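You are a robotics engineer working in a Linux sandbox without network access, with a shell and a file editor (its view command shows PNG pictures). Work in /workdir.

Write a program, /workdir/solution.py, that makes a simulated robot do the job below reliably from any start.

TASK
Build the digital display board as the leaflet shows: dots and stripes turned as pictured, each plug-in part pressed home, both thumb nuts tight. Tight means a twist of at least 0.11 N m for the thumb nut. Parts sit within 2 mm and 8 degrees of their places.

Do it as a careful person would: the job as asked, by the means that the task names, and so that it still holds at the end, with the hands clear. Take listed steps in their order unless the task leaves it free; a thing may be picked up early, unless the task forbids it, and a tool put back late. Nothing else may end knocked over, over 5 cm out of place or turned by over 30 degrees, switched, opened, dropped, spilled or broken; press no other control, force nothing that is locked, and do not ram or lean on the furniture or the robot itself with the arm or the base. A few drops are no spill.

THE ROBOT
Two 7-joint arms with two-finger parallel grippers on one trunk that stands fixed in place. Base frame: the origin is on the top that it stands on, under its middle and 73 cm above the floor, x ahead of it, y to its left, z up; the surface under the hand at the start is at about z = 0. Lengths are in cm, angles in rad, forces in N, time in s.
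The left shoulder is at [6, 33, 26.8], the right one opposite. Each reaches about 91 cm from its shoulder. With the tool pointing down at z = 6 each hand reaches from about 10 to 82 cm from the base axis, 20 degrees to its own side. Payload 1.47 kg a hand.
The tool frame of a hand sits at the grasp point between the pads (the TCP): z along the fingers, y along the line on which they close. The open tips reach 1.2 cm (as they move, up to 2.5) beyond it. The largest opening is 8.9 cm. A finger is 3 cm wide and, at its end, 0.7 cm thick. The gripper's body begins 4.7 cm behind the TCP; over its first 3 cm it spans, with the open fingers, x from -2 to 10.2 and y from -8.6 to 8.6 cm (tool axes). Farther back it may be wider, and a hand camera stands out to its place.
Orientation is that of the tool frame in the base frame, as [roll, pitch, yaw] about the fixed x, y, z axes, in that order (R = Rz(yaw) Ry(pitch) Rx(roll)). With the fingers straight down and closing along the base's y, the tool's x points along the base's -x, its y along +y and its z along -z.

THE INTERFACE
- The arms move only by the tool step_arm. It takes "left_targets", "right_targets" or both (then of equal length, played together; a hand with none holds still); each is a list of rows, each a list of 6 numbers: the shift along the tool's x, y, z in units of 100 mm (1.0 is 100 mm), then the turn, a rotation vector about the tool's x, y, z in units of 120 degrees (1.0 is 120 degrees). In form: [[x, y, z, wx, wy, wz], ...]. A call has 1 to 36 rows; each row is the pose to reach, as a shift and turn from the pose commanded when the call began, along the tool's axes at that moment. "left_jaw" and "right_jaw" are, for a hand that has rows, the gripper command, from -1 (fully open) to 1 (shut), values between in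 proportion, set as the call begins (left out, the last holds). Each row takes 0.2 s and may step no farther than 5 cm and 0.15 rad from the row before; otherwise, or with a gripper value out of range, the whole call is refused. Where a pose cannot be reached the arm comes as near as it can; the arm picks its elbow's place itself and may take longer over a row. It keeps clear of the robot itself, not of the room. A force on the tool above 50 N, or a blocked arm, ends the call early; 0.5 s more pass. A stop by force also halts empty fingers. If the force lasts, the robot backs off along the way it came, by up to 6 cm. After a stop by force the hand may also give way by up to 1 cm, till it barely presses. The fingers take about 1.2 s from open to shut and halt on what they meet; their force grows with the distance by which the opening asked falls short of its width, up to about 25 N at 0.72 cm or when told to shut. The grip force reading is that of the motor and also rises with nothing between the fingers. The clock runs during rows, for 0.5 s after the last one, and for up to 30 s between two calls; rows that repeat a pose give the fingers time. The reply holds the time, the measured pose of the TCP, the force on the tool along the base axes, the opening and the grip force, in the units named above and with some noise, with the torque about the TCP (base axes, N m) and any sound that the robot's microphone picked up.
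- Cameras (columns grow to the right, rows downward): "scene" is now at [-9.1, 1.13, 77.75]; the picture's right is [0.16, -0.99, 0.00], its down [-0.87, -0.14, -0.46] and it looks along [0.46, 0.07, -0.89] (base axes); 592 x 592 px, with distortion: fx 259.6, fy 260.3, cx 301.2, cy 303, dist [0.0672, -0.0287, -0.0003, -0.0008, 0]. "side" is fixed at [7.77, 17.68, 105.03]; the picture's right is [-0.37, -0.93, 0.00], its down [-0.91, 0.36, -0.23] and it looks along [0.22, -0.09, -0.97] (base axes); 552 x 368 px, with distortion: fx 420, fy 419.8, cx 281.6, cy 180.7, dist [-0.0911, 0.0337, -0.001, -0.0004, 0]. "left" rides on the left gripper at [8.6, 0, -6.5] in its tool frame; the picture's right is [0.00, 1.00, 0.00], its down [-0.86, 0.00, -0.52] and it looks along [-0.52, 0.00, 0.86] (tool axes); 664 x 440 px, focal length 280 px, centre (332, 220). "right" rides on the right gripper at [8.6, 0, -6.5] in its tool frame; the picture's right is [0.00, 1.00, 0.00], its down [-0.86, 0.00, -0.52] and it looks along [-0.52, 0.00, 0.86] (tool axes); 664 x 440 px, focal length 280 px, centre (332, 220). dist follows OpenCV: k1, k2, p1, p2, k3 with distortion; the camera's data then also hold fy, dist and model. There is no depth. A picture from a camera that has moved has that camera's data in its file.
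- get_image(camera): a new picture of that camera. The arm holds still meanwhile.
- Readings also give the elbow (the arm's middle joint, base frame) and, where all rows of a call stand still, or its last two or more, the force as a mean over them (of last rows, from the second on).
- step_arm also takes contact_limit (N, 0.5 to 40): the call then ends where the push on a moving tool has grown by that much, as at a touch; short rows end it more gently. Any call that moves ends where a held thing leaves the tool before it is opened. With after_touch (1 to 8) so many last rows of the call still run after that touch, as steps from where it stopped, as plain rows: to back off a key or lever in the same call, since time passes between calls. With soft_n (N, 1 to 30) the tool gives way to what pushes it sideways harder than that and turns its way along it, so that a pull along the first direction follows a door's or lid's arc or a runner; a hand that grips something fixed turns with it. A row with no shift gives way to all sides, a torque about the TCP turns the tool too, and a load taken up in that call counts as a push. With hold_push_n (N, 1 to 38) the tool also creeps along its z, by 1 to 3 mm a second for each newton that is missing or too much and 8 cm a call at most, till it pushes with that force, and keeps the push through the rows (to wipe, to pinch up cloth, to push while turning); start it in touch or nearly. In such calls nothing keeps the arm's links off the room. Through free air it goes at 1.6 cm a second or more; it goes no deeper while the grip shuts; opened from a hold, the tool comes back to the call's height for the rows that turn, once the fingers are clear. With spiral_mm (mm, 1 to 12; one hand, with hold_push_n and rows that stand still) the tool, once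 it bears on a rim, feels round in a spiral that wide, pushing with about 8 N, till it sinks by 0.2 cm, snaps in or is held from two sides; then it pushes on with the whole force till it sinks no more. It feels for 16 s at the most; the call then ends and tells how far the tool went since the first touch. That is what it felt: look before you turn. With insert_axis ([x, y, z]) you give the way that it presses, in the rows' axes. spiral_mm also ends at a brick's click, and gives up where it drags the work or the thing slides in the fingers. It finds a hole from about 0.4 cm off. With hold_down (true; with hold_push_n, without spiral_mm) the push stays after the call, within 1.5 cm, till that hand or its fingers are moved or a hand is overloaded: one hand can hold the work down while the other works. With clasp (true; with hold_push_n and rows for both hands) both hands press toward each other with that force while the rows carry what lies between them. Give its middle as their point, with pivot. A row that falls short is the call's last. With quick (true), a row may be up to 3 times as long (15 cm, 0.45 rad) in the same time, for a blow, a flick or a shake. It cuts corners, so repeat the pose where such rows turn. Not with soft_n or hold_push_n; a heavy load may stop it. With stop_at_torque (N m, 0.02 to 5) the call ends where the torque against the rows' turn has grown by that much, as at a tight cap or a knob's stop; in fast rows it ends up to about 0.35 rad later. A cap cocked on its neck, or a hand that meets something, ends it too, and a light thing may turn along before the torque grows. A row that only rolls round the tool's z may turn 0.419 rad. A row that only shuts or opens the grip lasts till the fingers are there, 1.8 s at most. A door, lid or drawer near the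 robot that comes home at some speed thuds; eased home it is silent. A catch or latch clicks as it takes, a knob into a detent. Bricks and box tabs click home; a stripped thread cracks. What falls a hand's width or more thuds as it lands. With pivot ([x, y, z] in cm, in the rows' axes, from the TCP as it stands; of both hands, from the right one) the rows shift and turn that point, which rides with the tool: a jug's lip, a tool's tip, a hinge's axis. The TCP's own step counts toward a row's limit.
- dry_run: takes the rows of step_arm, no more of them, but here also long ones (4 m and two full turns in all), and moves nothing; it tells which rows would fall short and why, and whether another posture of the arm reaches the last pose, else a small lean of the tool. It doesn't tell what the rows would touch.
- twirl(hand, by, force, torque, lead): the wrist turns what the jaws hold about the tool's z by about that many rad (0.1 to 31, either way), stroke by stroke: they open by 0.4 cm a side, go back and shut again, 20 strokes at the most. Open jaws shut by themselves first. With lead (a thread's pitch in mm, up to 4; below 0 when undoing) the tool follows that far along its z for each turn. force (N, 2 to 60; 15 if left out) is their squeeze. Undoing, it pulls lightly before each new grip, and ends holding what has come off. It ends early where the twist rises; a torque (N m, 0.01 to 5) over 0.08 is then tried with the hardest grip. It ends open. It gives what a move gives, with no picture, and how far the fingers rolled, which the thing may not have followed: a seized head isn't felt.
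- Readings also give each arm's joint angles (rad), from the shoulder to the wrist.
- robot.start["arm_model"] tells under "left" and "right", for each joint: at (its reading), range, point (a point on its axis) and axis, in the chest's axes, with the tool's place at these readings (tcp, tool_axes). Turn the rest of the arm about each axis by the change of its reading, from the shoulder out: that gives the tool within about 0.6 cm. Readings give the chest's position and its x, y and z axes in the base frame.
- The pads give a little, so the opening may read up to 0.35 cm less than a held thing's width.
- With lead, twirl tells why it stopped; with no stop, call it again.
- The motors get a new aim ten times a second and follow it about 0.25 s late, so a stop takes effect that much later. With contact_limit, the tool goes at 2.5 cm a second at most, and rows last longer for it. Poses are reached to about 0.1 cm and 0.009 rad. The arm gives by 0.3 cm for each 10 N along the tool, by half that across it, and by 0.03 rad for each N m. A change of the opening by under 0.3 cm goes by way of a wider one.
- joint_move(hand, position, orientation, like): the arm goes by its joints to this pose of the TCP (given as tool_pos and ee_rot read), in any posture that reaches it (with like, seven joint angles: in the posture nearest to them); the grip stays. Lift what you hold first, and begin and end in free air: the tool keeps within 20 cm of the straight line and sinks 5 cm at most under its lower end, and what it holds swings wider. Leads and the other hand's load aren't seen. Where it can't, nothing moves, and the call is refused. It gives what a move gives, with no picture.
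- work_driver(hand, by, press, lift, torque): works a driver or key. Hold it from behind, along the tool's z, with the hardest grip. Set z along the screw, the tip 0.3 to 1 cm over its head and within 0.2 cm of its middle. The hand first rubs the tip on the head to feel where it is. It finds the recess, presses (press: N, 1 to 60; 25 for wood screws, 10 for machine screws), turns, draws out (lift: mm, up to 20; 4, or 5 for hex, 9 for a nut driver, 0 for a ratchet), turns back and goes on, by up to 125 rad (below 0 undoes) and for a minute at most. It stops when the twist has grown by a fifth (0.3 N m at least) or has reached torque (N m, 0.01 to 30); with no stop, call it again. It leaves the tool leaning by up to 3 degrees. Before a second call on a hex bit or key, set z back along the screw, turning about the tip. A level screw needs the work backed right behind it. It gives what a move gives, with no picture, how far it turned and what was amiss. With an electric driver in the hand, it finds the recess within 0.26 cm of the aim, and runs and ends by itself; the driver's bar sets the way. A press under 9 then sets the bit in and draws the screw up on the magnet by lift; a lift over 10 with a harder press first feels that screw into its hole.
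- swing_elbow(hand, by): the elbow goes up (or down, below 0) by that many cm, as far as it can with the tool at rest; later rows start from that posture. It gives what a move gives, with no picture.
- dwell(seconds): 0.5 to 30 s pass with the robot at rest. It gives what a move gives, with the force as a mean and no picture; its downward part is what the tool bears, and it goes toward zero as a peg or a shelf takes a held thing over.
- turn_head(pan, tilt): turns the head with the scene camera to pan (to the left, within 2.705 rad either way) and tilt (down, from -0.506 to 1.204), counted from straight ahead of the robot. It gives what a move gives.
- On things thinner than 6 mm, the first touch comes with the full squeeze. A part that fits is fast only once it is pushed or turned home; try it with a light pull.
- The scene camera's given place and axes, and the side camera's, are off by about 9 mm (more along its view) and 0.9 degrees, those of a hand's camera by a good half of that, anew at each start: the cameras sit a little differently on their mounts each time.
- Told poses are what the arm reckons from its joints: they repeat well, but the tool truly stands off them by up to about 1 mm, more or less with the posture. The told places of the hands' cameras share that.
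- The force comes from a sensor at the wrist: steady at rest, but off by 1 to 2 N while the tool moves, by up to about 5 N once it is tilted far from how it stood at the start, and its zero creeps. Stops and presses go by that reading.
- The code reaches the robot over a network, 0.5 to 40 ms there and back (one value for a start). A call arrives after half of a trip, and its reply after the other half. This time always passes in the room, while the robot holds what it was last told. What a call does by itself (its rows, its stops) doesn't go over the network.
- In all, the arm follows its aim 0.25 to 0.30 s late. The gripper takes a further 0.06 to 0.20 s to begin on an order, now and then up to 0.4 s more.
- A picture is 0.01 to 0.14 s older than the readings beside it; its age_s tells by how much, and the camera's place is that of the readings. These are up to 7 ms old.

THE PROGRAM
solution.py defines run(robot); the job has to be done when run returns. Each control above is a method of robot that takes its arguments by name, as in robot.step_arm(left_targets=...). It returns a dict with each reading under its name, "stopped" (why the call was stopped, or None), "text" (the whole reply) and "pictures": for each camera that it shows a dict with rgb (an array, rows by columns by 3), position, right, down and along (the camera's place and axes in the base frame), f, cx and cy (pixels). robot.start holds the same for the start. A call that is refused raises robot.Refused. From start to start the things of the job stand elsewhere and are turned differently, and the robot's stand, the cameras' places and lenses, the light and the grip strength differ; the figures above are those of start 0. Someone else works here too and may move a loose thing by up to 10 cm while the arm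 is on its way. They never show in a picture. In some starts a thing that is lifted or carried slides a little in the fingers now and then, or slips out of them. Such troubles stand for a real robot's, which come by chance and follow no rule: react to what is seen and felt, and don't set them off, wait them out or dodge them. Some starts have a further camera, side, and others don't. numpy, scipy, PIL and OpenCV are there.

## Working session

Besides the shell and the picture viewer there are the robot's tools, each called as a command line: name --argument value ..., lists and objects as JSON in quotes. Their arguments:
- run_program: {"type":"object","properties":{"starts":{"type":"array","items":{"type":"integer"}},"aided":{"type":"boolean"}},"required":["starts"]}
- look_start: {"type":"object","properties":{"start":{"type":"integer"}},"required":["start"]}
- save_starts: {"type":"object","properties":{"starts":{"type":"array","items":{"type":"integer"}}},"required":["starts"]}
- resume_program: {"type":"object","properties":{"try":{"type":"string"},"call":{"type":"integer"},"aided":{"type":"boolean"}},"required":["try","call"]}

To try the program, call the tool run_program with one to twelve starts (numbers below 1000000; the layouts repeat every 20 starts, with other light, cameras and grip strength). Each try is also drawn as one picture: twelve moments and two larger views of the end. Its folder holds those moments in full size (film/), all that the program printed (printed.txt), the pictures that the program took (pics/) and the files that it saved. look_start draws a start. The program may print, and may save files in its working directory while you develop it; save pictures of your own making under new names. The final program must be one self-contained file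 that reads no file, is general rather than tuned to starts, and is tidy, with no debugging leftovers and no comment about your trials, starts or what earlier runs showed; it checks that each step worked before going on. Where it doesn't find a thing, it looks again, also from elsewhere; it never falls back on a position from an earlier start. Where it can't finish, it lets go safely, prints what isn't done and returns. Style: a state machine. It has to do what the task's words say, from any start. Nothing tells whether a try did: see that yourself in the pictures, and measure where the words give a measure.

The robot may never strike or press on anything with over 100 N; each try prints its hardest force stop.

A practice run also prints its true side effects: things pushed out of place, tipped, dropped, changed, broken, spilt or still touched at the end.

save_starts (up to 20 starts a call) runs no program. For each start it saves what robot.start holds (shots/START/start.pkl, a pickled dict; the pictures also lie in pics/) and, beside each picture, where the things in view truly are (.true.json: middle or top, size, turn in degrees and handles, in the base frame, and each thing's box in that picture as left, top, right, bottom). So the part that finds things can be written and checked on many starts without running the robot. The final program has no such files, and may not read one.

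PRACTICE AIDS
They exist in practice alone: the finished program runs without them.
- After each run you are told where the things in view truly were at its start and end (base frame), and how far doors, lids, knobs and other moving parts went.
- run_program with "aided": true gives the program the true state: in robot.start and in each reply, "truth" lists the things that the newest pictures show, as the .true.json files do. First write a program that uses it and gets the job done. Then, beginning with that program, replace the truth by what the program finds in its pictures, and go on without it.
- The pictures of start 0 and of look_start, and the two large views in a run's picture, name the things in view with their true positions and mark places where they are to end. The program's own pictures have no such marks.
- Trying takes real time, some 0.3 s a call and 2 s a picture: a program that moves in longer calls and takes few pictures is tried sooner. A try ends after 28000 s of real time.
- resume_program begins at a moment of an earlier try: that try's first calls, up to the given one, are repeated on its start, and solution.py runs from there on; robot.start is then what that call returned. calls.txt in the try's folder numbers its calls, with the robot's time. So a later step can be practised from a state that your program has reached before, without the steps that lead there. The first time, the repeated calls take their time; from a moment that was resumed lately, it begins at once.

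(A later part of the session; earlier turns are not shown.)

```bash
cd /workdir && n=$(grep -n "PICK right nut" runs/042_start400/log.txt | head -1 | cut -d: -f1); sed -n "$n,\$p" runs/042_start400/log.txt | grep -v " jo [lr]0" | cut -c1-200 | head -120
```

```text
[168] call 710 PICK right nut left cost 1.9 w 1.8 gap 0.45 89/0/0 > 0/0/0 seats=True at [ 18.8 -11.1   0. ]
   #711 1415 st l23 jaw=0.39 p=[21.1,-11.44,11.01] F=[0.6,-0.5,0.6] w=2.75  
   #712 1418 st l13 jaw=0.39 p=[18.79,-11.13,7.4] F=[0.6,-0.6,0.7] w=2.75  
   #713 1420 st l8 lim=6 p=[18.78,-11.11,4.87] F=[0.6,-0.6,0.6] w=2.75  
   #714 1421 st l3  p=[18.78,-11.12,4.88] F=[0.6,-0.5,0.5] w=2.75  
   #715 pic 151 left e=[-0.05  0.01  0.05] [-2 -1  1]
  . track [ 0.   -0.04  0.  ] m 3.6 s 0.82
   #716 1424 st l9 lim=4 p=[18.86,-11.14,2.64] F=[0.7,-0.6,0.6] w=2.75  
   #717 1425 st l2 jaw=1.0 p=[18.87,-11.14,2.64] F=[0.7,-0.5,0.8] w=1.76  
[169] call 717 LIFT right nut 
   #718 1427 st l6  p=[18.89,-11.16,5.13] F=[0.6,-0.6,0.4] w=1.76  
[170] call 718 SEAT right nut 
   #719 1430 st l16  p=[27.25,-8.48,10.94] F=[1.2,-0.1,0.7] w=0.0 row 10: the held thing left the tool 
!! right nut: the part slipped out of the fingers
[171] call 719 RECOVER right nut 
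   #720 1432 dw l0 sec=1.5 p=[27.13,-8.58,11.0] F=[0.6,-0.5,0.7] w=0.0  
   #721 1433 st l2 jaw=0.9 p=[27.13,-8.58,10.99] F=[0.6,-0.4,0.6] w=0.41  
   #722 1434 st l4  p=[27.13,-8.59,12.46] F=[0.5,-0.5,0.5] w=0.41  
[172] call 722 CHOOSE right nut 
[173] call 722 SEARCH right nut 
   #723 1440 st l22 jaw=1.0 p=[28.18,-12.33,12.03] F=[0.4,-1.0,0.7] w=0.0  
   #724 1443 st l15 jaw=1.0 p=[28.87,-14.62,11.8] F=[0.0,-0.4,0.3] w=0.0  
   #725 pic 152 left e=[-0.01 -0.01 -0.04] [0 3 4]
   #726 1445 st l4  p=[33.39,-6.84,11.89] F=[0.0,-0.4,0.4] w=0.0  
   #727 pic 153 left e=[ 0.01 -0.02  0.05] [-1 -4 -3]
[174] call 727 CHOOSE right nut 
[175] call 727 INSPECT right nut 
   #728 1452 st l23 jaw=-1.0 p=[28.72,-12.22,11.38] F=[0.7,-0.6,0.7] w=8.88  
   #729 1456 st l20 jaw=-1.0 p=[25.14,-16.34,7.29] F=[0.5,-0.6,0.7] w=8.88  
   #730 pic 154 left e=[ 0.04  0.05 -0.01] [ 0  2 -1]
   #731 1458 st l4  p=[16.11,-15.49,7.32] F=[0.4,-0.5,0.4] w=8.88  
   #732 pic 155 left e=[-0.03 -0.03  0.02] [ 0  0 -1]
  . review nut -> nut [ 21.18 -10.37   0.36] up 1.00 yaw 2 m 3.2 s 0.71 l 0 moved [-0.02  0.01 -0.  ]
[176] call 732 PLAN right nut 
[177] call 732 PICK right nut left cost 1.9 w 1.8 gap 0.45 92/0/0 > 0/0/0 seats=True at [ 21.2 -10.4   0. ]
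   #733 1460 st l4 jaw=0.39 p=[21.22,-10.4,7.35] F=[0.4,-0.6,0.7] w=2.73  
   #734 1462 st l7 lim=6 p=[21.2,-10.41,4.82] F=[0.4,-0.4,0.4] w=2.73  
   #735 1463 st l3  p=[21.2,-10.41,4.83] F=[0.4,-0.6,0.4] w=2.73  
   #736 pic 156 left e=[ 0.02 -0.04  0.  ] [-2 -1 -1]
  . track [ 0.04 -0.03  0.  ] m 3.6 s 0.76
   #737 1466 st l10 lim=4 p=[21.17,-10.32,2.62] F=[0.5,-0.6,0.7] w=2.73  
   #738 1467 st l2 jaw=1.0 p=[21.17,-10.33,2.62] F=[0.5,-0.7,0.7] w=1.67  
[178] call 738 LIFT right nut 
   #739 1469 st l7  p=[21.21,-10.37,5.17] F=[0.5,-0.8,0.2] w=1.67  
[179] call 739 SEAT right nut 
   #740 1471 st l16  p=[25.85,-8.82,10.96] F=[1.8,-0.1,0.3] w=0.0 row 8: the held thing left the tool 
!! right nut: the part slipped out of the fingers
[180] call 740 RECOVER right nut 
   #741 1473 dw l0 sec=1.5 p=[25.74,-8.87,10.97] F=[0.6,-0.5,0.5] w=0.0  
   #742 1475 st l2 jaw=0.9 p=[25.74,-8.87,10.96] F=[0.6,-0.7,0.4] w=0.41  
   #743 1476 st l4  p=[25.71,-8.9,12.52] F=[0.6,-0.5,0.4] w=0.41  
[181] call 743 CHOOSE right nut 
[182] call 743 SEARCH right nut 
   #749 1487 st r3 jaw=1.0 p=[19.69,-10.51,11.83] F=[1.1,0.5,1.5] w=0.0  
   #750 pic 157 right e=[-0.03 -0.03 -0.01] [-2  3  0]
   #751 1488 st r4  p=[24.3,-2.68,11.89] F=[0.9,0.1,1.6] w=0.0  
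   #752 pic 158 right e=[0.08 0.01 0.05] [-1 -5  0]
[183] call 752 CHOOSE right nut 
[184] call 752 INSPECT right nut 
   #756 1499 st l22 jaw=-1.0 p=[23.36,4.64,14.33] F=[0.5,-0.7,0.3] w=8.88  
   #757 1501 st l9 jaw=-1.0 p=[21.53,-5.19,7.37] F=[0.6,-0.7,0.5] w=8.88  
   #758 pic 159 left e=[ 0.04 -0.02  0.04] [ 1  3 -3]
   #759 1503 st l4  p=[21.99,-14.13,7.26] F=[0.6,-0.6,0.2] w=8.88  
   #760 pic 160 left e=[-0.05  0.02 -0.07] [ 0 -2  5]
  . review nut -> nut [16.26 -9.95  0.36] up 1.00 yaw 21 m 2.7 s 0.72 l 0 moved [0.06 0.04 0.  ]
[185] call 760 PLAN right nut 
[186] call 760 PICK right nut left cost 1.9 w 1.8 gap 0.45 171/0/0 > 0/0/0 seats=True at [ 16.3 -10.    0. ]
   #761 1505 st l4 jaw=0.39 p=[16.3,-9.9,7.38] F=[0.8,-0.5,0.4] w=2.73  
   #762 1507 st l8 lim=6 p=[16.31,-9.9,4.82] F=[0.6,-0.6,0.4] w=2.73  
   #763 1508 st l3  p=[16.31,-9.9,4.84] F=[0.7,-0.6,0.5] w=2.73  
   #764 pic 161 left e=[0.05 0.05 0.01] [-2 -4 -3]
  . track [0.   0.01 0.  ] m 3.6 s 0.83
   #765 1511 st l10 lim=4 p=[16.22,-9.97,2.63] F=[0.7,-0.5,0.4] w=2.73  
   #766 1512 st l2 jaw=1.0 p=[16.22,-9.97,2.62] F=[0.7,-0.6,0.3] w=1.67  
[187] call 766 LIFT right nut 
   #767 1514 st l7  p=[16.26,-9.96,5.2] F=[0.6,-0.5,0.1] w=1.67  
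[188] call 767 SEAT right nut 
   #768 1520 st l23  p=[33.21,-6.33,10.9] F=[0.6,-0.8,0.0] w=1.67  
   #769 1522 st l6  p=[36.29,-5.57,7.67] F=[0.6,-0.7,0.2] w=1.67  
   #770 pic 162 left e=[-0.06  0.02 -0.09] [ 2  3 -2]
   #771 1523 st l5  p=[36.39,-5.65,7.48] F=[0.6,-0.6,0.3] w=1.67  
   #772 1528 st l22 lim=4 p=[36.4,-5.64,6.32] F=[0.6,-0.6,0.3] w=1.67  
  . push -0.19 False
   #773 1529 st l1  p=[36.43,-5.66,6.35] F=[-1.6,1.1,0.0] w=1.67  
   #774 1530 st l2 jaw=0.53 p=[36.48,-5.69,6.41] F=[0.6,-0.6,0.4] w=2.08  
   #775 1532 st l5  p=[36.46,-5.7,8.94] F=[0.7,-0.7,0.2] w=2.08  
[189] call 775 VERIFY right nut 
   #776 pic 163 left e=[ 0.06 -0.06  0.12] [2 2 0]
  . shows [-0.14  0.01  0.  ] m 0.0 s 0.41
   #777 1534 st l4 jaw=-1.0 p=[29.73,-10.1,7.3] F=[0.7,-0.7,0.2] w=8.88  
   #778 pic 164 left e=[-0.01 -0.02 -0.07] [-2 -2  4]
   #779 1535 st l4  p=[29.75,-1.09,7.32] F=[0.6,-0.8,0.4] w=8.88  
   #780 pic 165 left e=[ 0.01 -0.01 -0.05] [-4  0  4]
  . shows [0.04 0.08 0.  ] m -0.1 s 0.31
[190] call 780 PRESS right nut 
!! right nut: there is no room to press the part
[191] call 780 RECOVER right nut 
   #781 1538 dw l0 sec=1.5 p=[29.74,-1.07,7.31] F=[0.7,-0.7,0.4] w=8.88  
   #782 1539 st l2  p=[29.82,-1.01,11.02] F=[0.7,-0.6,0.2] w=8.88  
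[192] call 782 CHOOSE right nut 
[193] call 782 SEARCH right nut 
   #783 1541 st l4 jaw=1.0 p=[31.77,-1.15,11.9] F=[1.1,-0.2,0.4] w=0.19  
   #784 pic 166 left e=[-0.03 -0.04  0.06] [-1  0 -5]
   #785 1542 st l4  p=[31.77,-10.11,11.78] F=[1.3,0.0,0.3] w=0.0  
   #786 pic 167 left e=[-0.03  0.   -0.06] [ 0  2 -3]
[194] call 786 CHOOSE right nut 
[195] call 786 SEARCH right nut 
!! right nut: no nut is in sight
[196] call 786 RECOVER right nut 
   #787 1545 dw l0 sec=1.5 p=[31.87,-10.12,11.76] F=[1.1,-0.1,0.5] w=0.0  
[197] call 787 CHOOSE right nut 
[198] call 787 SEARCH right nut 
[199] call 787 SURVEY right nut 
   #788 1547 st l9 jaw=1.0 p=[39.97,3.16,12.66] F=[1.0,0.3,0.1] w=0.0  
   #789 pic 168 left e=[-0.08  0.05  0.1 ] [ 6 -3  4]
   #790 1549 st l6 jaw=1.0 p=[40.07,18.1,12.53] F=[0.9,0.2,0.0] w=0.0  
   #791 pic 169 left e=[ 0.02 -0.01 -0.03] [-3 -4  1]
   #792 1551 st l6 jaw=1.0 p=[40.06,33.12,12.6] F=[1.0,0.0,-0.1] w=0.0  
   #793 pic 170 left e=[0.01 0.01 0.04] [-4  4 -3]
   #796 1555 st l3 jaw=1.0 p=[23.09,33.14,12.53] F=[0.4,-0.1,-0.1] w=0.0  
```

```bash
cd /workdir && ls && wc -l src/*.py && cat lg.sh && tail -60 runs/042_start400/log.txt | cut -c1-220
```

```text
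dev.py
ed.py
exp
lg.sh
lib.py
mk.sh
ortho.py
par.sh
pics
py
rs.sh
runs
shots
show.py
solution.py
src
start0
truth.py
v
    72 src/a_geom.py
    96 src/b_kin.py
   139 src/c_solid.py
   264 src/d_models.py
   246 src/e_view.py
   185 src/f_fit.py
   373 src/g_arm.py
    73 src/h_scene.py
   419 src/i_parts.py
   350 src/j_grasp.py
   179 src/k_hand.py
   554 src/l_job.py
  2950 total
#!/bin/bash
# lg.sh RUN START FROM_STATE TO_STATE : part of a log
f=$(printf 'runs/%03d_start%s/log.txt' $1 $2)
sed -n "/^\[$3\] /,/^\[$4\] /p" $f | cut -c1-${5:-190}
   #869 1662 st r6 jaw=1.0 p=[38.66,-27.73,12.59] F=[0.7,0.9,1.7] w=0.0  
   #870 pic 200 right e=[-0.01  0.03  0.03] [ 0  0 -2]
   #871 1664 jo r0 dq=0.01 p=[30.36,-27.73,13.3] F=[0.4,1.3,1.8] w=0.0  
   #872 1665 jo r0 dq=0.02 p=[21.66,-27.81,12.55] F=[-0.4,1.0,1.4] w=0.0  
   #873 1666 st r3 jaw=1.0 p=[21.69,-27.8,12.56] F=[-0.5,0.9,1.5] w=0.0  
   #874 pic 201 right e=[ 0.01 -0.04 -0.  ] [2 1 1]
   #875 1668 st r6 jaw=1.0 p=[19.18,-12.0,12.48] F=[0.0,1.2,1.5] w=0.0  
   #876 pic 202 right e=[ 0.01  0.09 -0.08] [0 0 0]
   #877 1670 jo r0 dq=0.03 p=[17.41,-3.04,14.37] F=[-0.5,1.1,1.4] w=0.0  
   #878 1672 jo r0 dq=0.05 p=[19.19,2.96,12.58] F=[0.1,1.2,1.8] w=0.0  
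   #879 1673 st r3 jaw=1.0 p=[19.16,2.93,12.57] F=[0.2,1.3,1.7] w=0.0  
   #880 pic 203 right e=[-0.01  0.02  0.01] [-2  3 -2]
[212] call 880 CHOOSE right nut 
[213] call 880 SEARCH right nut 
!! right nut: no nut is in sight
[214] call 880 RECOVER right nut 
   #881 1682 dw r0 sec=1.5 p=[19.16,2.93,12.57] F=[0.6,1.3,1.7] w=0.0  
[215] call 881 CHOOSE right nut 
[216] call 881 SEARCH right nut 
[217] call 881 SURVEY right nut 
   #882 1685 st r9 jaw=1.0 p=[45.58,-1.01,12.65] F=[0.0,1.6,1.8] w=0.0  
   #883 pic 204 right e=[0.02 0.   0.09] [-4 -1  0]
   #884 1687 st r6 jaw=1.0 p=[45.5,-16.02,12.46] F=[0.0,1.4,1.5] w=0.0  
   #885 pic 205 right e=[-0.06 -0.01 -0.1 ] [ 5 -1 -1]
   #886 1689 st r6 jaw=1.0 p=[45.58,-30.96,12.54] F=[0.3,1.1,1.6] w=0.0  
   #887 pic 206 right e=[ 0.02  0.05 -0.02] [-2 -1  0]
   #888 1691 jo r0 dq=0.02 p=[35.07,-29.04,12.52] F=[0.2,1.0,1.6] w=0.0  
   #889 1692 jo r0 dq=0.03 p=[25.99,-31.71,12.56] F=[0.2,1.3,1.4] w=0.0  
   #890 1693 st r3 jaw=1.0 p=[26.04,-31.68,12.58] F=[-0.5,1.1,1.7] w=0.0  
   #891 pic 207 right e=[-0.03  0.01  0.02] [ 0 -2  1]
   #892 1695 st r6 jaw=1.0 p=[26.07,-16.66,12.57] F=[-0.3,1.3,1.6] w=0.0  
   #893 pic 208 right e=[0.   0.03 0.01] [ 2 -3  1]
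   #894 1697 st r6 jaw=1.0 p=[23.62,-0.98,12.48] F=[0.2,1.1,1.6] w=0.0  
   #895 pic 209 right e=[ 0.06  0.03 -0.08] [-6  8 -7]
   #896 1700 jo r0 dq=0.01 p=[36.01,-24.2,20.58] F=[-0.2,0.8,1.2] w=0.0  
   #897 1702 jo r0 dq=0.01 p=[30.01,-42.14,26.03] F=[0.1,-0.2,0.6] w=0.0  
   #898 1705 jo l0 dq=0.03 p=[41.62,26.74,22.68] F=[0.7,-0.4,0.3] w=0.0  
   #899 1707 jo l0 dq=0.02 p=[42.97,3.55,12.56] F=[1.1,0.1,0.1] w=0.0  
   #900 1710 st l3 jaw=1.0 p=[42.97,3.43,12.58] F=[1.0,0.1,0.0] w=0.0  
   #901 pic 210 left e=[-0.05 -0.02  0.02] [-1 -1 -4]
   #902 1711 st l6 jaw=1.0 p=[42.97,18.47,12.53] F=[1.0,0.1,0.0] w=0.0  
   #903 pic 211 left e=[-0.05  0.02 -0.03] [ 0 -2  3]
   #904 1713 st l6 jaw=1.0 p=[43.02,33.5,12.6] F=[1.1,0.1,0.1] w=0.0  
   #905 pic 212 left e=[0.   0.05 0.04] [ 0 -2  3]
   #906 1716 st l9 jaw=1.0 p=[26.07,33.42,12.7] F=[0.5,-0.2,0.0] w=0.0  
   #907 pic 213 left e=[ 0.04 -0.03  0.14] [-2  6 -7]
   #908 1718 st l6 jaw=1.0 p=[26.03,18.48,12.47] F=[0.3,-0.1,0.1] w=0.0  
   #909 pic 214 left e=[ 0.    0.03 -0.09] [ 4 -4  4]
   #910 1720 st l6 jaw=1.0 p=[23.56,2.71,12.6] F=[0.7,0.1,0.2] w=0.0  
   #911 pic 215 left e=[ 0.04 -0.07  0.04] [-1  1  4]
[218] call 911 CHOOSE right nut 
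[219] call 911 SEARCH right nut 
!! right nut: no nut is in sight
[220] call 911 RECOVER right nut 
   #912 1729 dw l0 sec=1.5 p=[23.55,2.73,12.6] F=[0.7,0.1,0.1] w=0.0  
[221] call 912 FINISH right nut 
!! Not done: right nut
   #913 1731 jo l0 dq=0.01 p=[34.32,22.14,21.14] F=[0.6,-0.5,0.2] w=0.0  
   #914 1734 jo l0 dq=0.00 p=[29.94,38.95,25.96] F=[0.7,-0.9,0.5] w=0.0  
cpu {'FIND_BOARD': 0, 'CALIBRATE': 9, 'SURVEY': 64, 'CHOOSE': 22, 'INSPECT': 21, 'PLAN': 21, 'PICK': 4, 'SEARCH': 4, 'LIFT': 0, 'SEAT': 4, 'VERIFY': 3, 'SET_DOWN': 0, 'SHOW': 5, 'ALIGN': 1, 'RECOVER': 0, 'TIGHTEN': 1, 'P
```

```bash
cd /workdir && cat src/l_job.py
```

```text
# ----------------------------------------------------------------------------
# The job, as a state machine
# ----------------------------------------------------------------------------

MOST_SETBACKS, MOST_MOVES, MOST_PUT_DOWNS = 16, 16, 3
NUT_TORQUE, THREAD_PITCH = 0.16, 0.07
STRIPE_PLAY = 4.5


class State(Enum):
    FIND_BOARD = auto()
    CALIBRATE = auto()
    SURVEY = auto()
    CHOOSE = auto()
    SEARCH = auto()
    INSPECT = auto()
    PLAN = auto()
    DRAG = auto()
    PICK = auto()
    LIFT = auto()
    SHOW = auto()
    SET_DOWN = auto()
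    SEAT = auto()
    VERIFY = auto()
    PRESS = auto()
    ALIGN = auto()
    TWIST = auto()
    TIGHTEN = auto()
    FINAL_CHECK = auto()
    RECOVER = auto()
    FINISH = auto()
    DONE = auto()


class Job:
    """Each state is the method of its name, which does one step, checks it and gives the next state."""

    def __init__(self, robot):
        self.rig = Rig(robot)
        self.arms = list(self.rig.arms.values())
        self.table = None
        self.board_views = {}
        self.seat = self.part = self.move = None
        self.views, self.hints = [], []
        self.setbacks = self.moves = self.put_downs = self.unloaded = 0
        self.snapped = self.pressed = False
        self.tight, self.checked = set(), set()

    def run(self, state=State.FIND_BOARD):
        while state is not State.DONE:
            state = self.step(state)

    def step(self, state):
        try:
            return getattr(self, f"on_{state.name.lower()}")()
        except (Trouble, self.rig.robot.Refused) as trouble:
            print(f"{self.seat.label if self.seat else 'setting up'}: {trouble}")
            self.setbacks += 1
            if isinstance(trouble, Slipped):
                self.hints.append(trouble.place)
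            if state is State.FINISH:
                return State.DONE
            return State.RECOVER if self.setbacks < MOST_SETBACKS + MOST_PUT_DOWNS + 2 else State.FINISH

    # -- helpers

    def park(self, arm):
        y = min(39, self.table.board[1, 3] + 38) if arm.name == "left" else -42
        arm.park([pose([x, y, 26], downward(side)) for x in (26, 30) for side in (-30, 0, 30)])

    def use(self, arm):
        """Only one arm at a time is out over the table."""
        if arm.other.out:
            self.park(arm.other)
        self.rig.busy = arm
        return arm

    def look_at(self, point, arm=None, side=None, **how):
        """Views of a point by the given arm, or else by the handier one."""
        def distance(candidate):
            return np.linalg.norm(point - candidate.chain.shoulder) - 12 * (candidate is self.rig.busy)

        arm = arm or min(self.arms, key=distance)
        try:
            return look_at(self.use(arm), point, side, **how)
        except NoWay:
            return look_at(self.use(arm.other), point, side, **how)

    def update_room(self):
        board = self.table.board[:3, 3]
        anywhere = [pose([board[0] + 14, y, 0]) for y in (-42, 0, 42)]
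        self.rig.room = room_shape(board, [self.table.fixtures[LEAFLET]] if LEAFLET in self.table.fixtures else anywhere)
        self.rig.relief = self.table.relief()

    def place_of(self, seat):
        return self.table.board @ seat.place

    def stands_in_seat(self, part):
        shift, turn = misfit(part, self.place_of(self.seat))
        return part.kind is self.seat.kind and np.hypot(*shift[:2]) < 0.3 and shift[2] < self.seat.entry and turn < 20

    def settle(self):
        """The part is home. That ends its step, unless it has a stripe to be checked."""
        if self.seat.kind.striped:
            return State.ALIGN
        self.table.seated[self.seat] = self.seat.place
        return State.CHOOSE

    def check_board(self, views):
        if self.table.adjust_fixture(BOARD, views) < 0.3 and not self.table.follow_fixture(BOARD, views):
            self.hints.append(None)
            raise Trouble("the board is not where it was")

    # -- getting to know the table

    def on_find_board(self):
        board = rough_board(self.rig.robot.start["pictures"].values())
        for pan, tilt in ((0, 1.0), (0.6, 1.0), (-0.6, 1.0), (0, 0.6)):
            if board is None:
                self.rig.call("turn_head", pan=pan, tilt=tilt)
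                board = rough_board([self.rig.robot.get_image(camera="scene")["pictures"]["scene"]])
        if board is None:
            raise Trouble("the board is not in sight")
        self.table = Table(board)
        self.update_room()
        self.rig.busy = self.rig.arms["right"]
        return State.CALIBRATE

    def on_calibrate(self):
        """Learn how a hand's camera sits, from four sides over the board."""
        arm = self.use(next(arm for arm in self.arms if arm not in self.board_views))
        place = self.table.board[:3, 3] + 10.5 * Z
        postures = arm.best_postures([pose(place, downward(0))])[0]
        if not len(postures):
            raise NoWay(f"the {arm.name} arm does not reach the board")
        sense = np.sign(arm.chain.frames(postures[:1])[0, 6, 2, :3] @ arm.chain.axes[6])
        sides = sorted(np.arange(0, 360, 90) + 35 * self.setbacks, key=lambda side: wrap(np.degrees(postures[0, 6]) + sense * side))
        views = []
        for side in sides:
            with suppress(NoWay):
                arm.travel(pose(place, downward(side)), width=FULL_OPENING * (side != sides[-1]))
                arm.stay(2)
                views.append(arm.look())
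        if len(views) < 3:
            raise NoWay(f"the {arm.name} hand can't turn over the board")
        for view in views:
            view.develop()
            view.expect([])
        board = self.table.board if self.board_views else seek(views, BOARD, range(-120, -59, 5))[0]
        board, share = calibrate(arm.camera, views, board)
        note("calibrated", round(share, 2), board[:2, 3].round(2), round(heading(board[:3, 0]), 2), np.median(arm.camera.casts, axis=0).round(2))
        if share < 0.45:
            arm.camera.error = np.eye(4)
            raise Trouble(f"the {arm.name} camera does not make out the board")
        self.table.fixtures[BOARD] = board
        self.board_views[arm] = views + self.sweep(arm)
        return State.SURVEY if len(self.board_views) == 2 else State.CALIBRATE

    def sweep(self, arm):
        """Views of the arm's half of the table."""
        x, y = self.table.board[:2, 3] + RANDOM.uniform(-3, 3, 2) * (self.seat is not None)
        views = []
        for ahead, aside in ((11, 7), (11, 22), (11, 37), (-11, 37), (-11, 22), (-11, 7)):
            point = [max(17, x + ahead), y + (aside if arm.name == "left" else -aside), 0]
            with suppress(NoWay):
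                arm.travel_to_any([[looking(point, 22, side, 25, 6)] for side in (-120, -90, -60, 60, 90, 120)], width=0)
                views.append(arm.look())
        return views

    def on_survey(self):
        """Map the whole table anew."""
        views = []
        for arm in sorted(self.arms, key=lambda arm: arm is not self.rig.busy):
            views += self.board_views[arm] or self.sweep(self.use(arm))
            self.board_views[arm] = []
        self.table.map(views)
        self.update_room()
        return State.CHOOSE

    # -- finding the next part

    def on_choose(self):
        seat = next((seat for seat in SEATS if seat not in self.table.seated or (seat.kind.name == "nut" and seat not in self.tight)), None)
        if seat is not self.seat:
            self.seat, self.setbacks, self.moves, self.pressed = seat, 0, 0, False
        if seat is None:
            return State.FINAL_CHECK
        if self.setbacks >= MOST_SETBACKS:
            return State.FINISH
        if seat in self.table.seated:
            return State.TIGHTEN
        parts = [part for part in self.table.loose if part.kind is seat.kind]
        parts = [part for part in parts if part.belief > SURE] or parts
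        if not parts or self.hints:
            return State.SEARCH
        self.update_room()
        moves = [Planner(self.rig, self.table, part).to_seat(seat, self.arms) for part in parts]
        self.part, self.move = min(zip(parts, moves), key=lambda pair: pair[1].cost if pair[1] else MOST_COST + 1 / pair[0].belief)
        return State.INSPECT

    def on_search(self):
        """Look where something went missing, then closer at doubtful parts, then everywhere."""
        if self.hints:
            point = self.hints.pop()
            if point is None:
                return State.SURVEY
            views = self.look_at(point * [1, 1, 0], close=False)
            self.table.find_missing(views, plan_round(point, 14, 14))
            return State.CHOOSE
        doubtful = self.table.doubtful()
        if doubtful:
            self.part, self.move = doubtful[0], None
            return State.INSPECT
        self.hints.append(None)
        self.setbacks += 2
        raise Trouble(f"no {self.seat.kind.name} is in sight")

    def on_inspect(self):
        """Look closely at the part and at what lies next to it."""
        table, point = self.table, self.part.middle
        side = heading((self.move.start @ self.move.hold)[:3, 0]) if self.move else None
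        self.views = self.look_at(point, self.move and self.move.arm, side, facing=self.part.telling_sides())
        for shape, _ in around(table.fixtures.items(), point, 2):
            if shape is not LEAFLET:
                table.adjust_fixture(shape, self.views)
        neighbours = [part for part in table.loose if part is not self.part and np.linalg.norm(part.middle - point) < 4.5]
        self.part = table.review(self.views, self.part, afresh=True)
        if not self.part:
            self.hints.append(point)
            self.setbacks += 0.5
            return State.CHOOSE
        for part in neighbours:
            table.review(self.views, part)
        table.find_parts(self.views, plan_round(point, 5, 5))
        return State.PLAN if self.part.kind is self.seat.kind else State.CHOOSE

    def on_plan(self):
        """Find a way to the seat; failing that, make room."""
        self.update_room()
        self.moves += 1
        if self.moves > MOST_MOVES:
            return State.FINISH
        if self.stands_in_seat(self.part) and not self.pressed:
            self.table.loose.remove(self.part)
            self.snapped = False
            return State.VERIFY
        self.move = Planner(self.rig, self.table, self.part).next_move(self.seat, self.arms, FAIR_COST + 3 * (self.moves - 1))
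        if self.move:
            return State.PICK
        points = np.array([self.part.middle, self.place_of(self.seat)[:3, 3]])
        gaps = {part: part.kind.shape.distance(apply(inv(part.pose), points)).min() for part in self.table.loose if part is not self.part}
        for part in sorted(gaps, key=gaps.get):
            self.move = gaps[part] < 4 and Planner(self.rig, self.table, part).aside(self.arms)
            if self.move:
                self.part = part
                return State.PICK
        self.move = Planner(self.rig, self.table, self.part).drag(self.arms)
        if not self.move:
            for arm in self.arms:
                arm.unreached.clear()
            raise Trouble("there is no way to take hold of the part")
        return State.DRAG

    # -- moving it

    def on_drag(self):
        """Where the fingers don't fit round a part, a fingertip on top of it draws it clear."""
        move, arm = self.move, self.use(self.move.arm)
        start, goal = move.start @ move.hold, move.goal @ move.hold
        arm.approach(shifted(start, 0.6 * Z), [start, goal], 0)
        sink(arm, arm.aim, 0.8, 2)
        arm.follow([arm.aim] * 4 + through([arm.aim, shifted(arm.aim, (goal - start)[:3, 3])], 0.15), rest=1, hold_push_n=3)
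        arm.aim = arm.pose
        arm.glide(shifted(arm.aim, 0.5 * Z), shifted(arm.aim, 2.5 * Z), step=0.3, rest=1)
        self.part.pose, self.move = shifted(move.start, 0.75 * (goal - start)[:3, 3]), None
        return State.INSPECT

    def on_pick(self):
        move, kind, arm = self.move, self.part.kind, self.use(self.move.arm)
        grasp = move.start @ move.hold
        arm.approach(shifted(grasp, HOVER * way_out(grasp)), [grasp], move.width + 2 * move.gap)
        arm.stay(3)
        view, self.unloaded = arm.look(), arm.force[2]
        start = self.table.track(self.part, move.start, view, [other for other in self.views if other.camera is view.camera])
        if start is None:
            self.setbacks += 1
            return State.INSPECT if self.setbacks < MOST_SETBACKS else State.RECOVER
        grasp, move.start = start @ move.hold, start
        arm.glide(shifted(grasp, 1.5 * way_out(grasp)), grasp, step=0.3, rest=1, contact_limit=4)
        if np.linalg.norm(arm.pose[:3, 3] - grasp[:3, 3]) > 0.3:
            arm.unreached.append(grasp)
            raise Trouble("the fingers met something on their way down")
        arm.stay(2, width=0)
        if not arm.holds(move.width):
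            raise Trouble(f"the fingers shut to {arm.opening:.1f} cm instead of {move.width:.1f}")
        move.hold = move.hold @ pose((inv(grasp) @ arm.pose)[:3, 3] * [1, 0, 1])
        arm.held, arm.held_width = (kind, inv(move.hold)), move.width
        return State.TWIST if move.twists else State.LIFT

    def on_lift(self):
        """Lift the part, gently at first where it may be stuck."""
        move, kind, arm, start, unloaded = self.move, self.part.kind, self.move.arm, self.move.start, self.unloaded
        on_board = BOARD.distance(apply(inv(self.table.board), self.part.middle)) < 2 and self.part.middle[2] > PCB_TOP
        plugged, trial = kind.pins and start[2, 2] > 0.8 and start[2, 3] > 0.6, 0.55 if on_board else 1.2
        stuck = (on_board or plugged) and not lift_off(arm, trial, unloaded)
        if stuck and not (plugged and pry(arm, apply(start, PIN * Z), trial, unloaded)):
            let_go(arm)
            self.pressed = False
            raise Trouble("the part is stuck fast")
        self.table.loose.remove(self.part)
        self.put_downs = 0
        arm.glide(*[shifted(arm.aim, height * (Z + outward(arm.aim))) for height in (1.0, 2.5)], step=0.5)
        if stuck:
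            raise Trouble("the part had to be pried loose, and needs a new grip")
        return State.SET_DOWN if not move.seats else State.SHOW if kind.round and kind.pins else State.SEAT

    def on_show(self):
        """A round part may sit turned in the fingers: let the other hand's camera see how its pins stand."""
        move, arm, kind = self.move, self.move.arm, self.part.kind
        views = show_foot(arm, move.hold, kind.striped)
        self.use(arm)
        turn = turn_in_hand(views, kind, arm.pose @ inv(move.hold), arm)
        if turn is None:
            raise Trouble("the pins don't show where they should be")
        move.start, move.hold = move.start @ pose(R=rot(Z, turn)), pose(R=rot(Z, -turn)) @ move.hold
        arm.held = kind, inv(move.hold)
        onward = Planner(self.rig, self.table, self.part).carry_on(move, self.seat)
        if not onward:
            raise Trouble("the pins point the wrong way for this grip")
        self.move = onward
        return State.SEAT

    def on_set_down(self):
        move, arm, kind = self.move, self.move.arm, self.part.kind
        T, back = move.goal @ move.hold, move.goal is move.start
        arm.approach(shifted(T, 1.3 * Z), [T])
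        drop = 0 if back else apply(move.goal, kind.shape.corners)[:, 2].min()
        sink(arm, arm.aim, arm.aim[2, 3] - T[2, 3] + 0.1 * (drop < 0.1), 2)
        self.table.loose.append(replace(self.part, pose=shifted(move.goal, -drop * Z), leaning=back and self.part.leaning, inspected=False))
        let_go(arm, move.gap if back else WIDE_GAP)
        return State.CHOOSE

    def on_seat(self):
        """Lower the part into its seat, feel for the seat if it stands on the rim, and push it home."""
        move, arm, seat = self.move, self.move.arm, self.seat
        tool = inv(self.table.board) @ move.goal @ move.hold
        lift = max(0.0, (apply(inv(self.table.board) @ move.goal, seat.kind.middle) - apply(seat.place, seat.kind.middle))[2])
        above = seat.entry - lift + 0.3
        arm.approach(shifted(self.table.board @ tool, (above + 0.3) * Z), [self.table.board @ tool])
        self.check_board([arm.look()])
        home = self.table.board @ tool
        arm.glide(shifted(home, above * Z), step=0.3, rest=4)
        snaps, unloaded = self.rig.snaps, arm.force[2]

        def short():
            return arm.pose[2, 3] - home[2, 3]

        def entered():
            return self.rig.snaps > snaps or (short() < np.clip(above - 0.62, 0.2, 0.6) and np.hypot(*(arm.pose - home)[:2, 3]) < 0.5)

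        force = min(seat.push, FIRST_PUSH)
        sink(arm, arm.aim, above + (0 if lift > 0.1 else 0.15 + GIVE * force), force)
        note("push", round(short(), 2), self.rig.snaps > snaps)
        if not entered():
            feel_for_hole(arm, seat.push)
            note("spiral", round(short(), 2), (arm.pose - home)[:2, 3].round(2), self.rig.snaps > snaps)
        elif seat.snaps:
            sink(arm, arm.aim, arm.aim[2, 3] - home[2, 3] + 0.25 + GIVE * seat.push, seat.push)
            note("push on", round(short(), 2), self.rig.snaps > snaps)
        if not entered() and lift_off(arm, 0.6, unloaded):
            raise Trouble("the part does not go in")
        self.snapped, self.pressed = self.rig.snaps > snaps, False
        let_go(arm)
        return State.VERIFY

    def on_verify(self):
        """See that the part is in its seat. Where neither a snap nor the picture tells that it is home, it is pressed."""
        seat, table, arm, place = self.seat, self.table, self.rig.busy, self.place_of(self.seat)
        middle = apply(place, seat.kind.middle)
        views = [arm.look()]
        self.check_board(views)
        if turned_round(views, seat.kind, place):
            table.loose.append(Part(seat.kind, place @ seat.kind.turned(rot(Z, 180)), match=SURE, share=1))
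            raise Trouble("the part is in its seat the wrong way round")
        shown = self.snapped or table.shows(views, seat.kind, self.place_of(seat))
        if not shown:
            views, known = self.look_at(middle, arm), list(table.loose)
            self.check_board(views)
            shown = table.shows(views, seat.kind, self.place_of(seat))
        if not shown:
            table.find_parts(views, plan_round(middle, 7, 7))
            found = [part for part in table.loose if part not in known and part.kind is seat.kind]
            if any(not self.stands_in_seat(part) for part in found):
                raise Trouble("the part lies beside its seat")
            table.loose = [part for part in table.loose if part not in found]
            shown = any(abs(misfit(part, place)[0][2]) < 0.15 for part in found)
        if not shown or (seat.snaps and not self.snapped):
            return State.PRESS
        return self.settle()

    def on_press(self):
        """Push the part home with the shut fingertips, which also tell how high it stands."""
        seat, place, relief = self.seat, self.place_of(self.seat), self.table.relief()
        top = np.r_[apply(place, seat.kind.middle)[:2], apply(place, seat.kind.shape.corners)[:, 2].max() + fingertip(0)]
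        tools = [pose(top, downward(side)) for side in range(0, 360, 30)]
        options = [(crowding(T[:3, :3], [top], 0, 0, relief, self.rig.room)[0] + arm.reach_cost(T) + 3 * (arm is not self.rig.busy), arm, T)
                   for arm in self.arms for T in tools]
        cost, arm, T = min(options, key=lambda option: option[0])
        self.pressed = True
        self.hints.append(top)
        if not np.isfinite(cost):
            raise NoWay("there is no room to press the part")
        above, force = seat.entry + 0.4, seat.push + 4
        self.use(arm).approach(shifted(T, above * Z), [T], 0)
        sink(arm, arm.aim, above + 0.15 + GIVE * force, force)
        proud = arm.pose[2, 3] - T[2, 3]
        note("press", round(proud, 2))
        arm.glide(shifted(arm.aim, 2.5 * Z), rest=1)
        if abs(proud) > 0.2:
            raise Trouble("the part does not go home" if proud > 0 else "the part is not in its seat")
        self.hints.pop()
        return self.settle()

    def on_align(self):
        """A capacitor's pins have play in their slot, so see where its stripe points."""
        seat, table, place = self.seat, self.table, self.place_of(self.seat)
        self.views = self.look_at(apply(place, seat.kind.middle), self.rig.busy, facing=[heading(-place[:3, 0])])
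        self.check_board(self.views)
        self.part, place = table.stripe(self.views, seat.kind, self.place_of(seat)), self.place_of(seat)
        turn = heading((inv(place) @ self.part.pose)[:3, 0])
        note("align", round(turn, 1), round(self.part.share, 2), (self.part.pose - place)[:3, 3].round(2))
        if abs(turn) < STRIPE_PLAY and self.part.share > 0.45:
            table.seated[seat] = seat.place
            return State.CHOOSE
        self.part.pose, self.pressed = place @ pose(R=rot(Z, turn)), abs(turn) > 45
        table.loose.append(self.part)
        self.moves += 1
        self.update_room()
        move = Planner(self.rig, table, self.part).best_move([self.part.pose], [place], arms=self.arms)
        if not move or self.pressed or self.part.share < 0.45 or self.moves > MOST_MOVES:
            raise Trouble("the stripe does not point to the left")
        self.move = replace(move, twists=True)
        return State.PICK

    def on_twist(self):
        """Turn a part straight where it stands in its socket."""
        move, arm = self.move, self.move.arm
        turn = np.radians(heading((inv(move.start) @ move.goal)[:3, 0]))
        arm.follow(through([arm.aim, nudged(arm.aim, move.start[:3, 3], np.r_[0, 0, 0, turn * Z])[0]], 0.1, 0.03), rest=3, stop_at_torque=0.2)
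        note("twist", round(np.degrees(turn), 1), arm.torque)
        let_go(arm)
        self.table.loose.remove(self.part)
        self.snapped = False
        return State.PRESS

    def on_tighten(self):
        """Turn a nut down until the twist at the wrist rises to the torque asked for."""
        seat, table, kind = self.seat, self.table, self.seat.kind
        width, foot = kind.size[0], table.seated[seat][2, 3]

        def tool(R):
            return pose(self.place_of(seat)[:3, 3] * [1, 1, 0] + (foot + 0.17 + fingertip(width)) * Z, R)

        options = [(arm.reach_cost(tool(downward(side))) + (arm is not self.rig.busy), arm, side) for arm in self.arms for side in range(0, 360, 45)]
        _, arm, side = min(options, key=lambda option: option[0])
        self.use(arm).approach(shifted(tool(downward(side)), HOVER * Z), [tool(downward(side))], width + 1.0)
        self.check_board([arm.look()])
        for _ in range(5):
            T = tool(downward(heading(arm.pose[:3, 0])))
            arm.glide(T, step=0.3, rest=1, contact_limit=5)
            if np.linalg.norm(arm.pose[:3, 3] - T[:3, 3]) > 0.3:
                raise Trouble("the fingers met something beside the nut")
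            reply = self.rig.call("twirl", hand=arm.name, by=31, lead=10 * THREAD_PITCH, torque=NUT_TORQUE)
            arm.aim = arm.pose
            rolled = re.search(r"fingers rolled: (-?[\d.]+)", reply["text"])
            foot = max(TIGHT_NUT, foot - (abs(float(rolled[1])) if rolled else 0) * THREAD_PITCH / (2 * np.pi))
            table.seated[seat] = shifted(seat.place, (foot - seat.place[2, 3]) * Z)
            if reply["stopped"]:
                break
        arm.glide(shifted(arm.aim, 3 * Z), step=0.7, rest=1)
        views = [arm.look()]
        self.check_board(views)
        down = shifted(seat.place, (TIGHT_NUT - seat.place[2, 3]) * Z)
        del table.seated[seat]
        seen = table.shows(views, kind, table.board @ down)
        table.seated[seat] = down if seen else shifted(seat.place, (foot - seat.place[2, 3]) * Z)
        if not reply["stopped"]:
            table.loose.append(Part(kind, table.board @ table.seated.pop(seat) @ kind.turned(rot(X, 180)), True, match=SURE, share=1))
            raise Trouble("the nut spins without taking the thread, so it is to be turned over")
        if "torque" not in reply["stopped"] or not seen:
            raise Trouble(f"the nut is not tight yet ({reply['stopped']})")
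        self.tight.add(seat)
        return State.CHOOSE

    def on_final_check(self):
        """Look over the board once more. A part in the open that doesn't show in its seat is checked again."""
        table = self.table
        views = self.look_at(apply(table.board, [0, -2.5, SOCKET_TOP]))
        self.check_board(views)
        for seat in SEATS:
            if seat not in self.checked and seat.place[1, 3] < 0:
                self.checked.add(seat)
                del table.seated[seat]
                shown = table.shows(views, seat.kind, self.place_of(seat))
                if not shown or seat.kind.striped:
                    self.seat, self.snapped, self.pressed = seat, False, False
                    return State.ALIGN if shown else State.VERIFY
                table.seated[seat] = seat.place
        return State.FINISH

    # -- when something goes wrong, and at the end

    def on_recover(self):
        """Put down what is held and get clear, then take stock."""
        arm = self.rig.busy
        if arm and arm.other.out and arm.other.parked is not None:
            self.park(arm.other)
        self.rig.call("dwell", seconds=1.5)
        if arm and arm.held and arm.opening > 0.12:
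            self.put_downs += 1 if arm.holds(arm.held_width) else MOST_PUT_DOWNS + 1
            planner = Planner(self.rig, self.table, self.part)
            onward = self.put_downs <= MOST_PUT_DOWNS and planner.carry_on(self.move, None)
            if onward:
                self.move = onward
                return State.SET_DOWN
            self.hints.append(empty_hand(arm, planner.free_spots()))
        if arm:
            arm.aim = arm.pose
            if arm.held or arm.headroom(arm.pose) < -0.2:
                let_go(arm, rise=1.5)
            arm.rise()
        if self.setbacks >= MOST_SETBACKS:
            return State.FINISH
        return State.FIND_BOARD if not self.table else State.CALIBRATE if len(self.board_views) < 2 else State.CHOOSE

    def on_finish(self):
        left = [seat.label for seat in SEATS if not self.table or seat not in self.table.seated or (seat.kind.name == "nut" and seat not in self.tight)]
        print("Not done: " + ", ".join(left) if left else "The board is built.")
        arm = self.rig.busy
        if arm and arm.held:
            let_go(arm)
        if arm:
            self.park(arm)
        return State.DONE


def note(*words):
    pass


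def run(robot):
    cv2.setNumThreads(1)
    Job(robot).run()
```

```bash
cd /workdir && ./lg.sh 42 400 185 194 200 | head -90; ./py exp/see.py 42:400:162 42:400:163 42:400:164 42:400:165 -n 2>&1 | tail -3; cat exp/see.py
```

```text
[185] call 760 PLAN right nut 
[186] call 760 PICK right nut left cost 1.9 w 1.8 gap 0.45 171/0/0 > 0/0/0 seats=True at [ 16.3 -10.    0. ]
   #761 1505 st l4 jaw=0.39 p=[16.3,-9.9,7.38] F=[0.8,-0.5,0.4] w=2.73  
   #762 1507 st l8 lim=6 p=[16.31,-9.9,4.82] F=[0.6,-0.6,0.4] w=2.73  
   #763 1508 st l3  p=[16.31,-9.9,4.84] F=[0.7,-0.6,0.5] w=2.73  
   #764 pic 161 left e=[0.05 0.05 0.01] [-2 -4 -3]
  . track [0.   0.01 0.  ] m 3.6 s 0.83
   #765 1511 st l10 lim=4 p=[16.22,-9.97,2.63] F=[0.7,-0.5,0.4] w=2.73  
   #766 1512 st l2 jaw=1.0 p=[16.22,-9.97,2.62] F=[0.7,-0.6,0.3] w=1.67  
[187] call 766 LIFT right nut 
   #767 1514 st l7  p=[16.26,-9.96,5.2] F=[0.6,-0.5,0.1] w=1.67  
[188] call 767 SEAT right nut 
   #768 1520 st l23  p=[33.21,-6.33,10.9] F=[0.6,-0.8,0.0] w=1.67  
   #769 1522 st l6  p=[36.29,-5.57,7.67] F=[0.6,-0.7,0.2] w=1.67  
   #770 pic 162 left e=[-0.06  0.02 -0.09] [ 2  3 -2]
   #771 1523 st l5  p=[36.39,-5.65,7.48] F=[0.6,-0.6,0.3] w=1.67  
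   #772 1528 st l22 lim=4 p=[36.4,-5.64,6.32] F=[0.6,-0.6,0.3] w=1.67  
  . push -0.19 False
   #773 1529 st l1  p=[36.43,-5.66,6.35] F=[-1.6,1.1,0.0] w=1.67  
   #774 1530 st l2 jaw=0.53 p=[36.48,-5.69,6.41] F=[0.6,-0.6,0.4] w=2.08  
   #775 1532 st l5  p=[36.46,-5.7,8.94] F=[0.7,-0.7,0.2] w=2.08  
[189] call 775 VERIFY right nut 
   #776 pic 163 left e=[ 0.06 -0.06  0.12] [2 2 0]
  . shows [-0.14  0.01  0.  ] m 0.0 s 0.41
   #777 1534 st l4 jaw=-1.0 p=[29.73,-10.1,7.3] F=[0.7,-0.7,0.2] w=8.88  
   #778 pic 164 left e=[-0.01 -0.02 -0.07] [-2 -2  4]
   #779 1535 st l4  p=[29.75,-1.09,7.32] F=[0.6,-0.8,0.4] w=8.88  
   #780 pic 165 left e=[ 0.01 -0.01 -0.05] [-4  0  4]
  . shows [0.04 0.08 0.  ] m -0.1 s 0.31
[190] call 780 PRESS right nut 
!! right nut: there is no room to press the part
[191] call 780 RECOVER right nut 
   #781 1538 dw l0 sec=1.5 p=[29.74,-1.07,7.31] F=[0.7,-0.7,0.4] w=8.88  
   #782 1539 st l2  p=[29.82,-1.01,11.02] F=[0.7,-0.6,0.2] w=8.88  
[192] call 782 CHOOSE right nut 
[193] call 782 SEARCH right nut 
   #783 1541 st l4 jaw=1.0 p=[31.77,-1.15,11.9] F=[1.1,-0.2,0.4] w=0.19  
   #784 pic 166 left e=[-0.03 -0.04  0.06] [-1  0 -5]
   #785 1542 st l4  p=[31.77,-10.11,11.78] F=[1.3,0.0,0.3] w=0.0  
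   #786 pic 167 left e=[-0.03  0.   -0.06] [ 0  2 -3]
[194] call 786 CHOOSE right nut 
from rv import *
import sys,argparse
a=argparse.ArgumentParser(); a.add_argument('p',nargs='+'); a.add_argument('-k',type=int,default=3); a.add_argument('-w',type=int,default=100); a.add_argument('-c',type=int,default=2); a.add_argument('-n',action='store_true'); a.add_argument('-g',type=float,default=.7); a.add_argument('-a')
a=a.parse_args(); ims=[]
for p in a.p:
    run,start,i=map(int,p.split(':')); job,v=view_at(run,start,i)
    items=[t for t in job.table.things() if t[0] is not LEAFLET]+([(v.held[0].shape,v.tool@v.held[1])] if v.held else [])
    c=np.array([float(x) for x in a.a.split(',')]) if a.a else apply(v.tool@v.held[1],v.held[0].middle) if v.held else job.part.middle if job.part else apply(v.tool,[0,0,4])
    im=overlay(v,[] if a.n else items,a.k,c,a.w,a.g); cv2.putText(im,p,(4,16),0,.5,(0,255,255),1); ims.append(im)
montage(ims,'v/m.png',a.c,1,False)
```

```bash
cd /workdir && ./py exp/see.py 42:400:162 42:400:163 42:400:164 42:400:165 -n -a 36.4,-5.6,3.5 -w 110 2>&1 | tail -3
```

```text
(no output)
```

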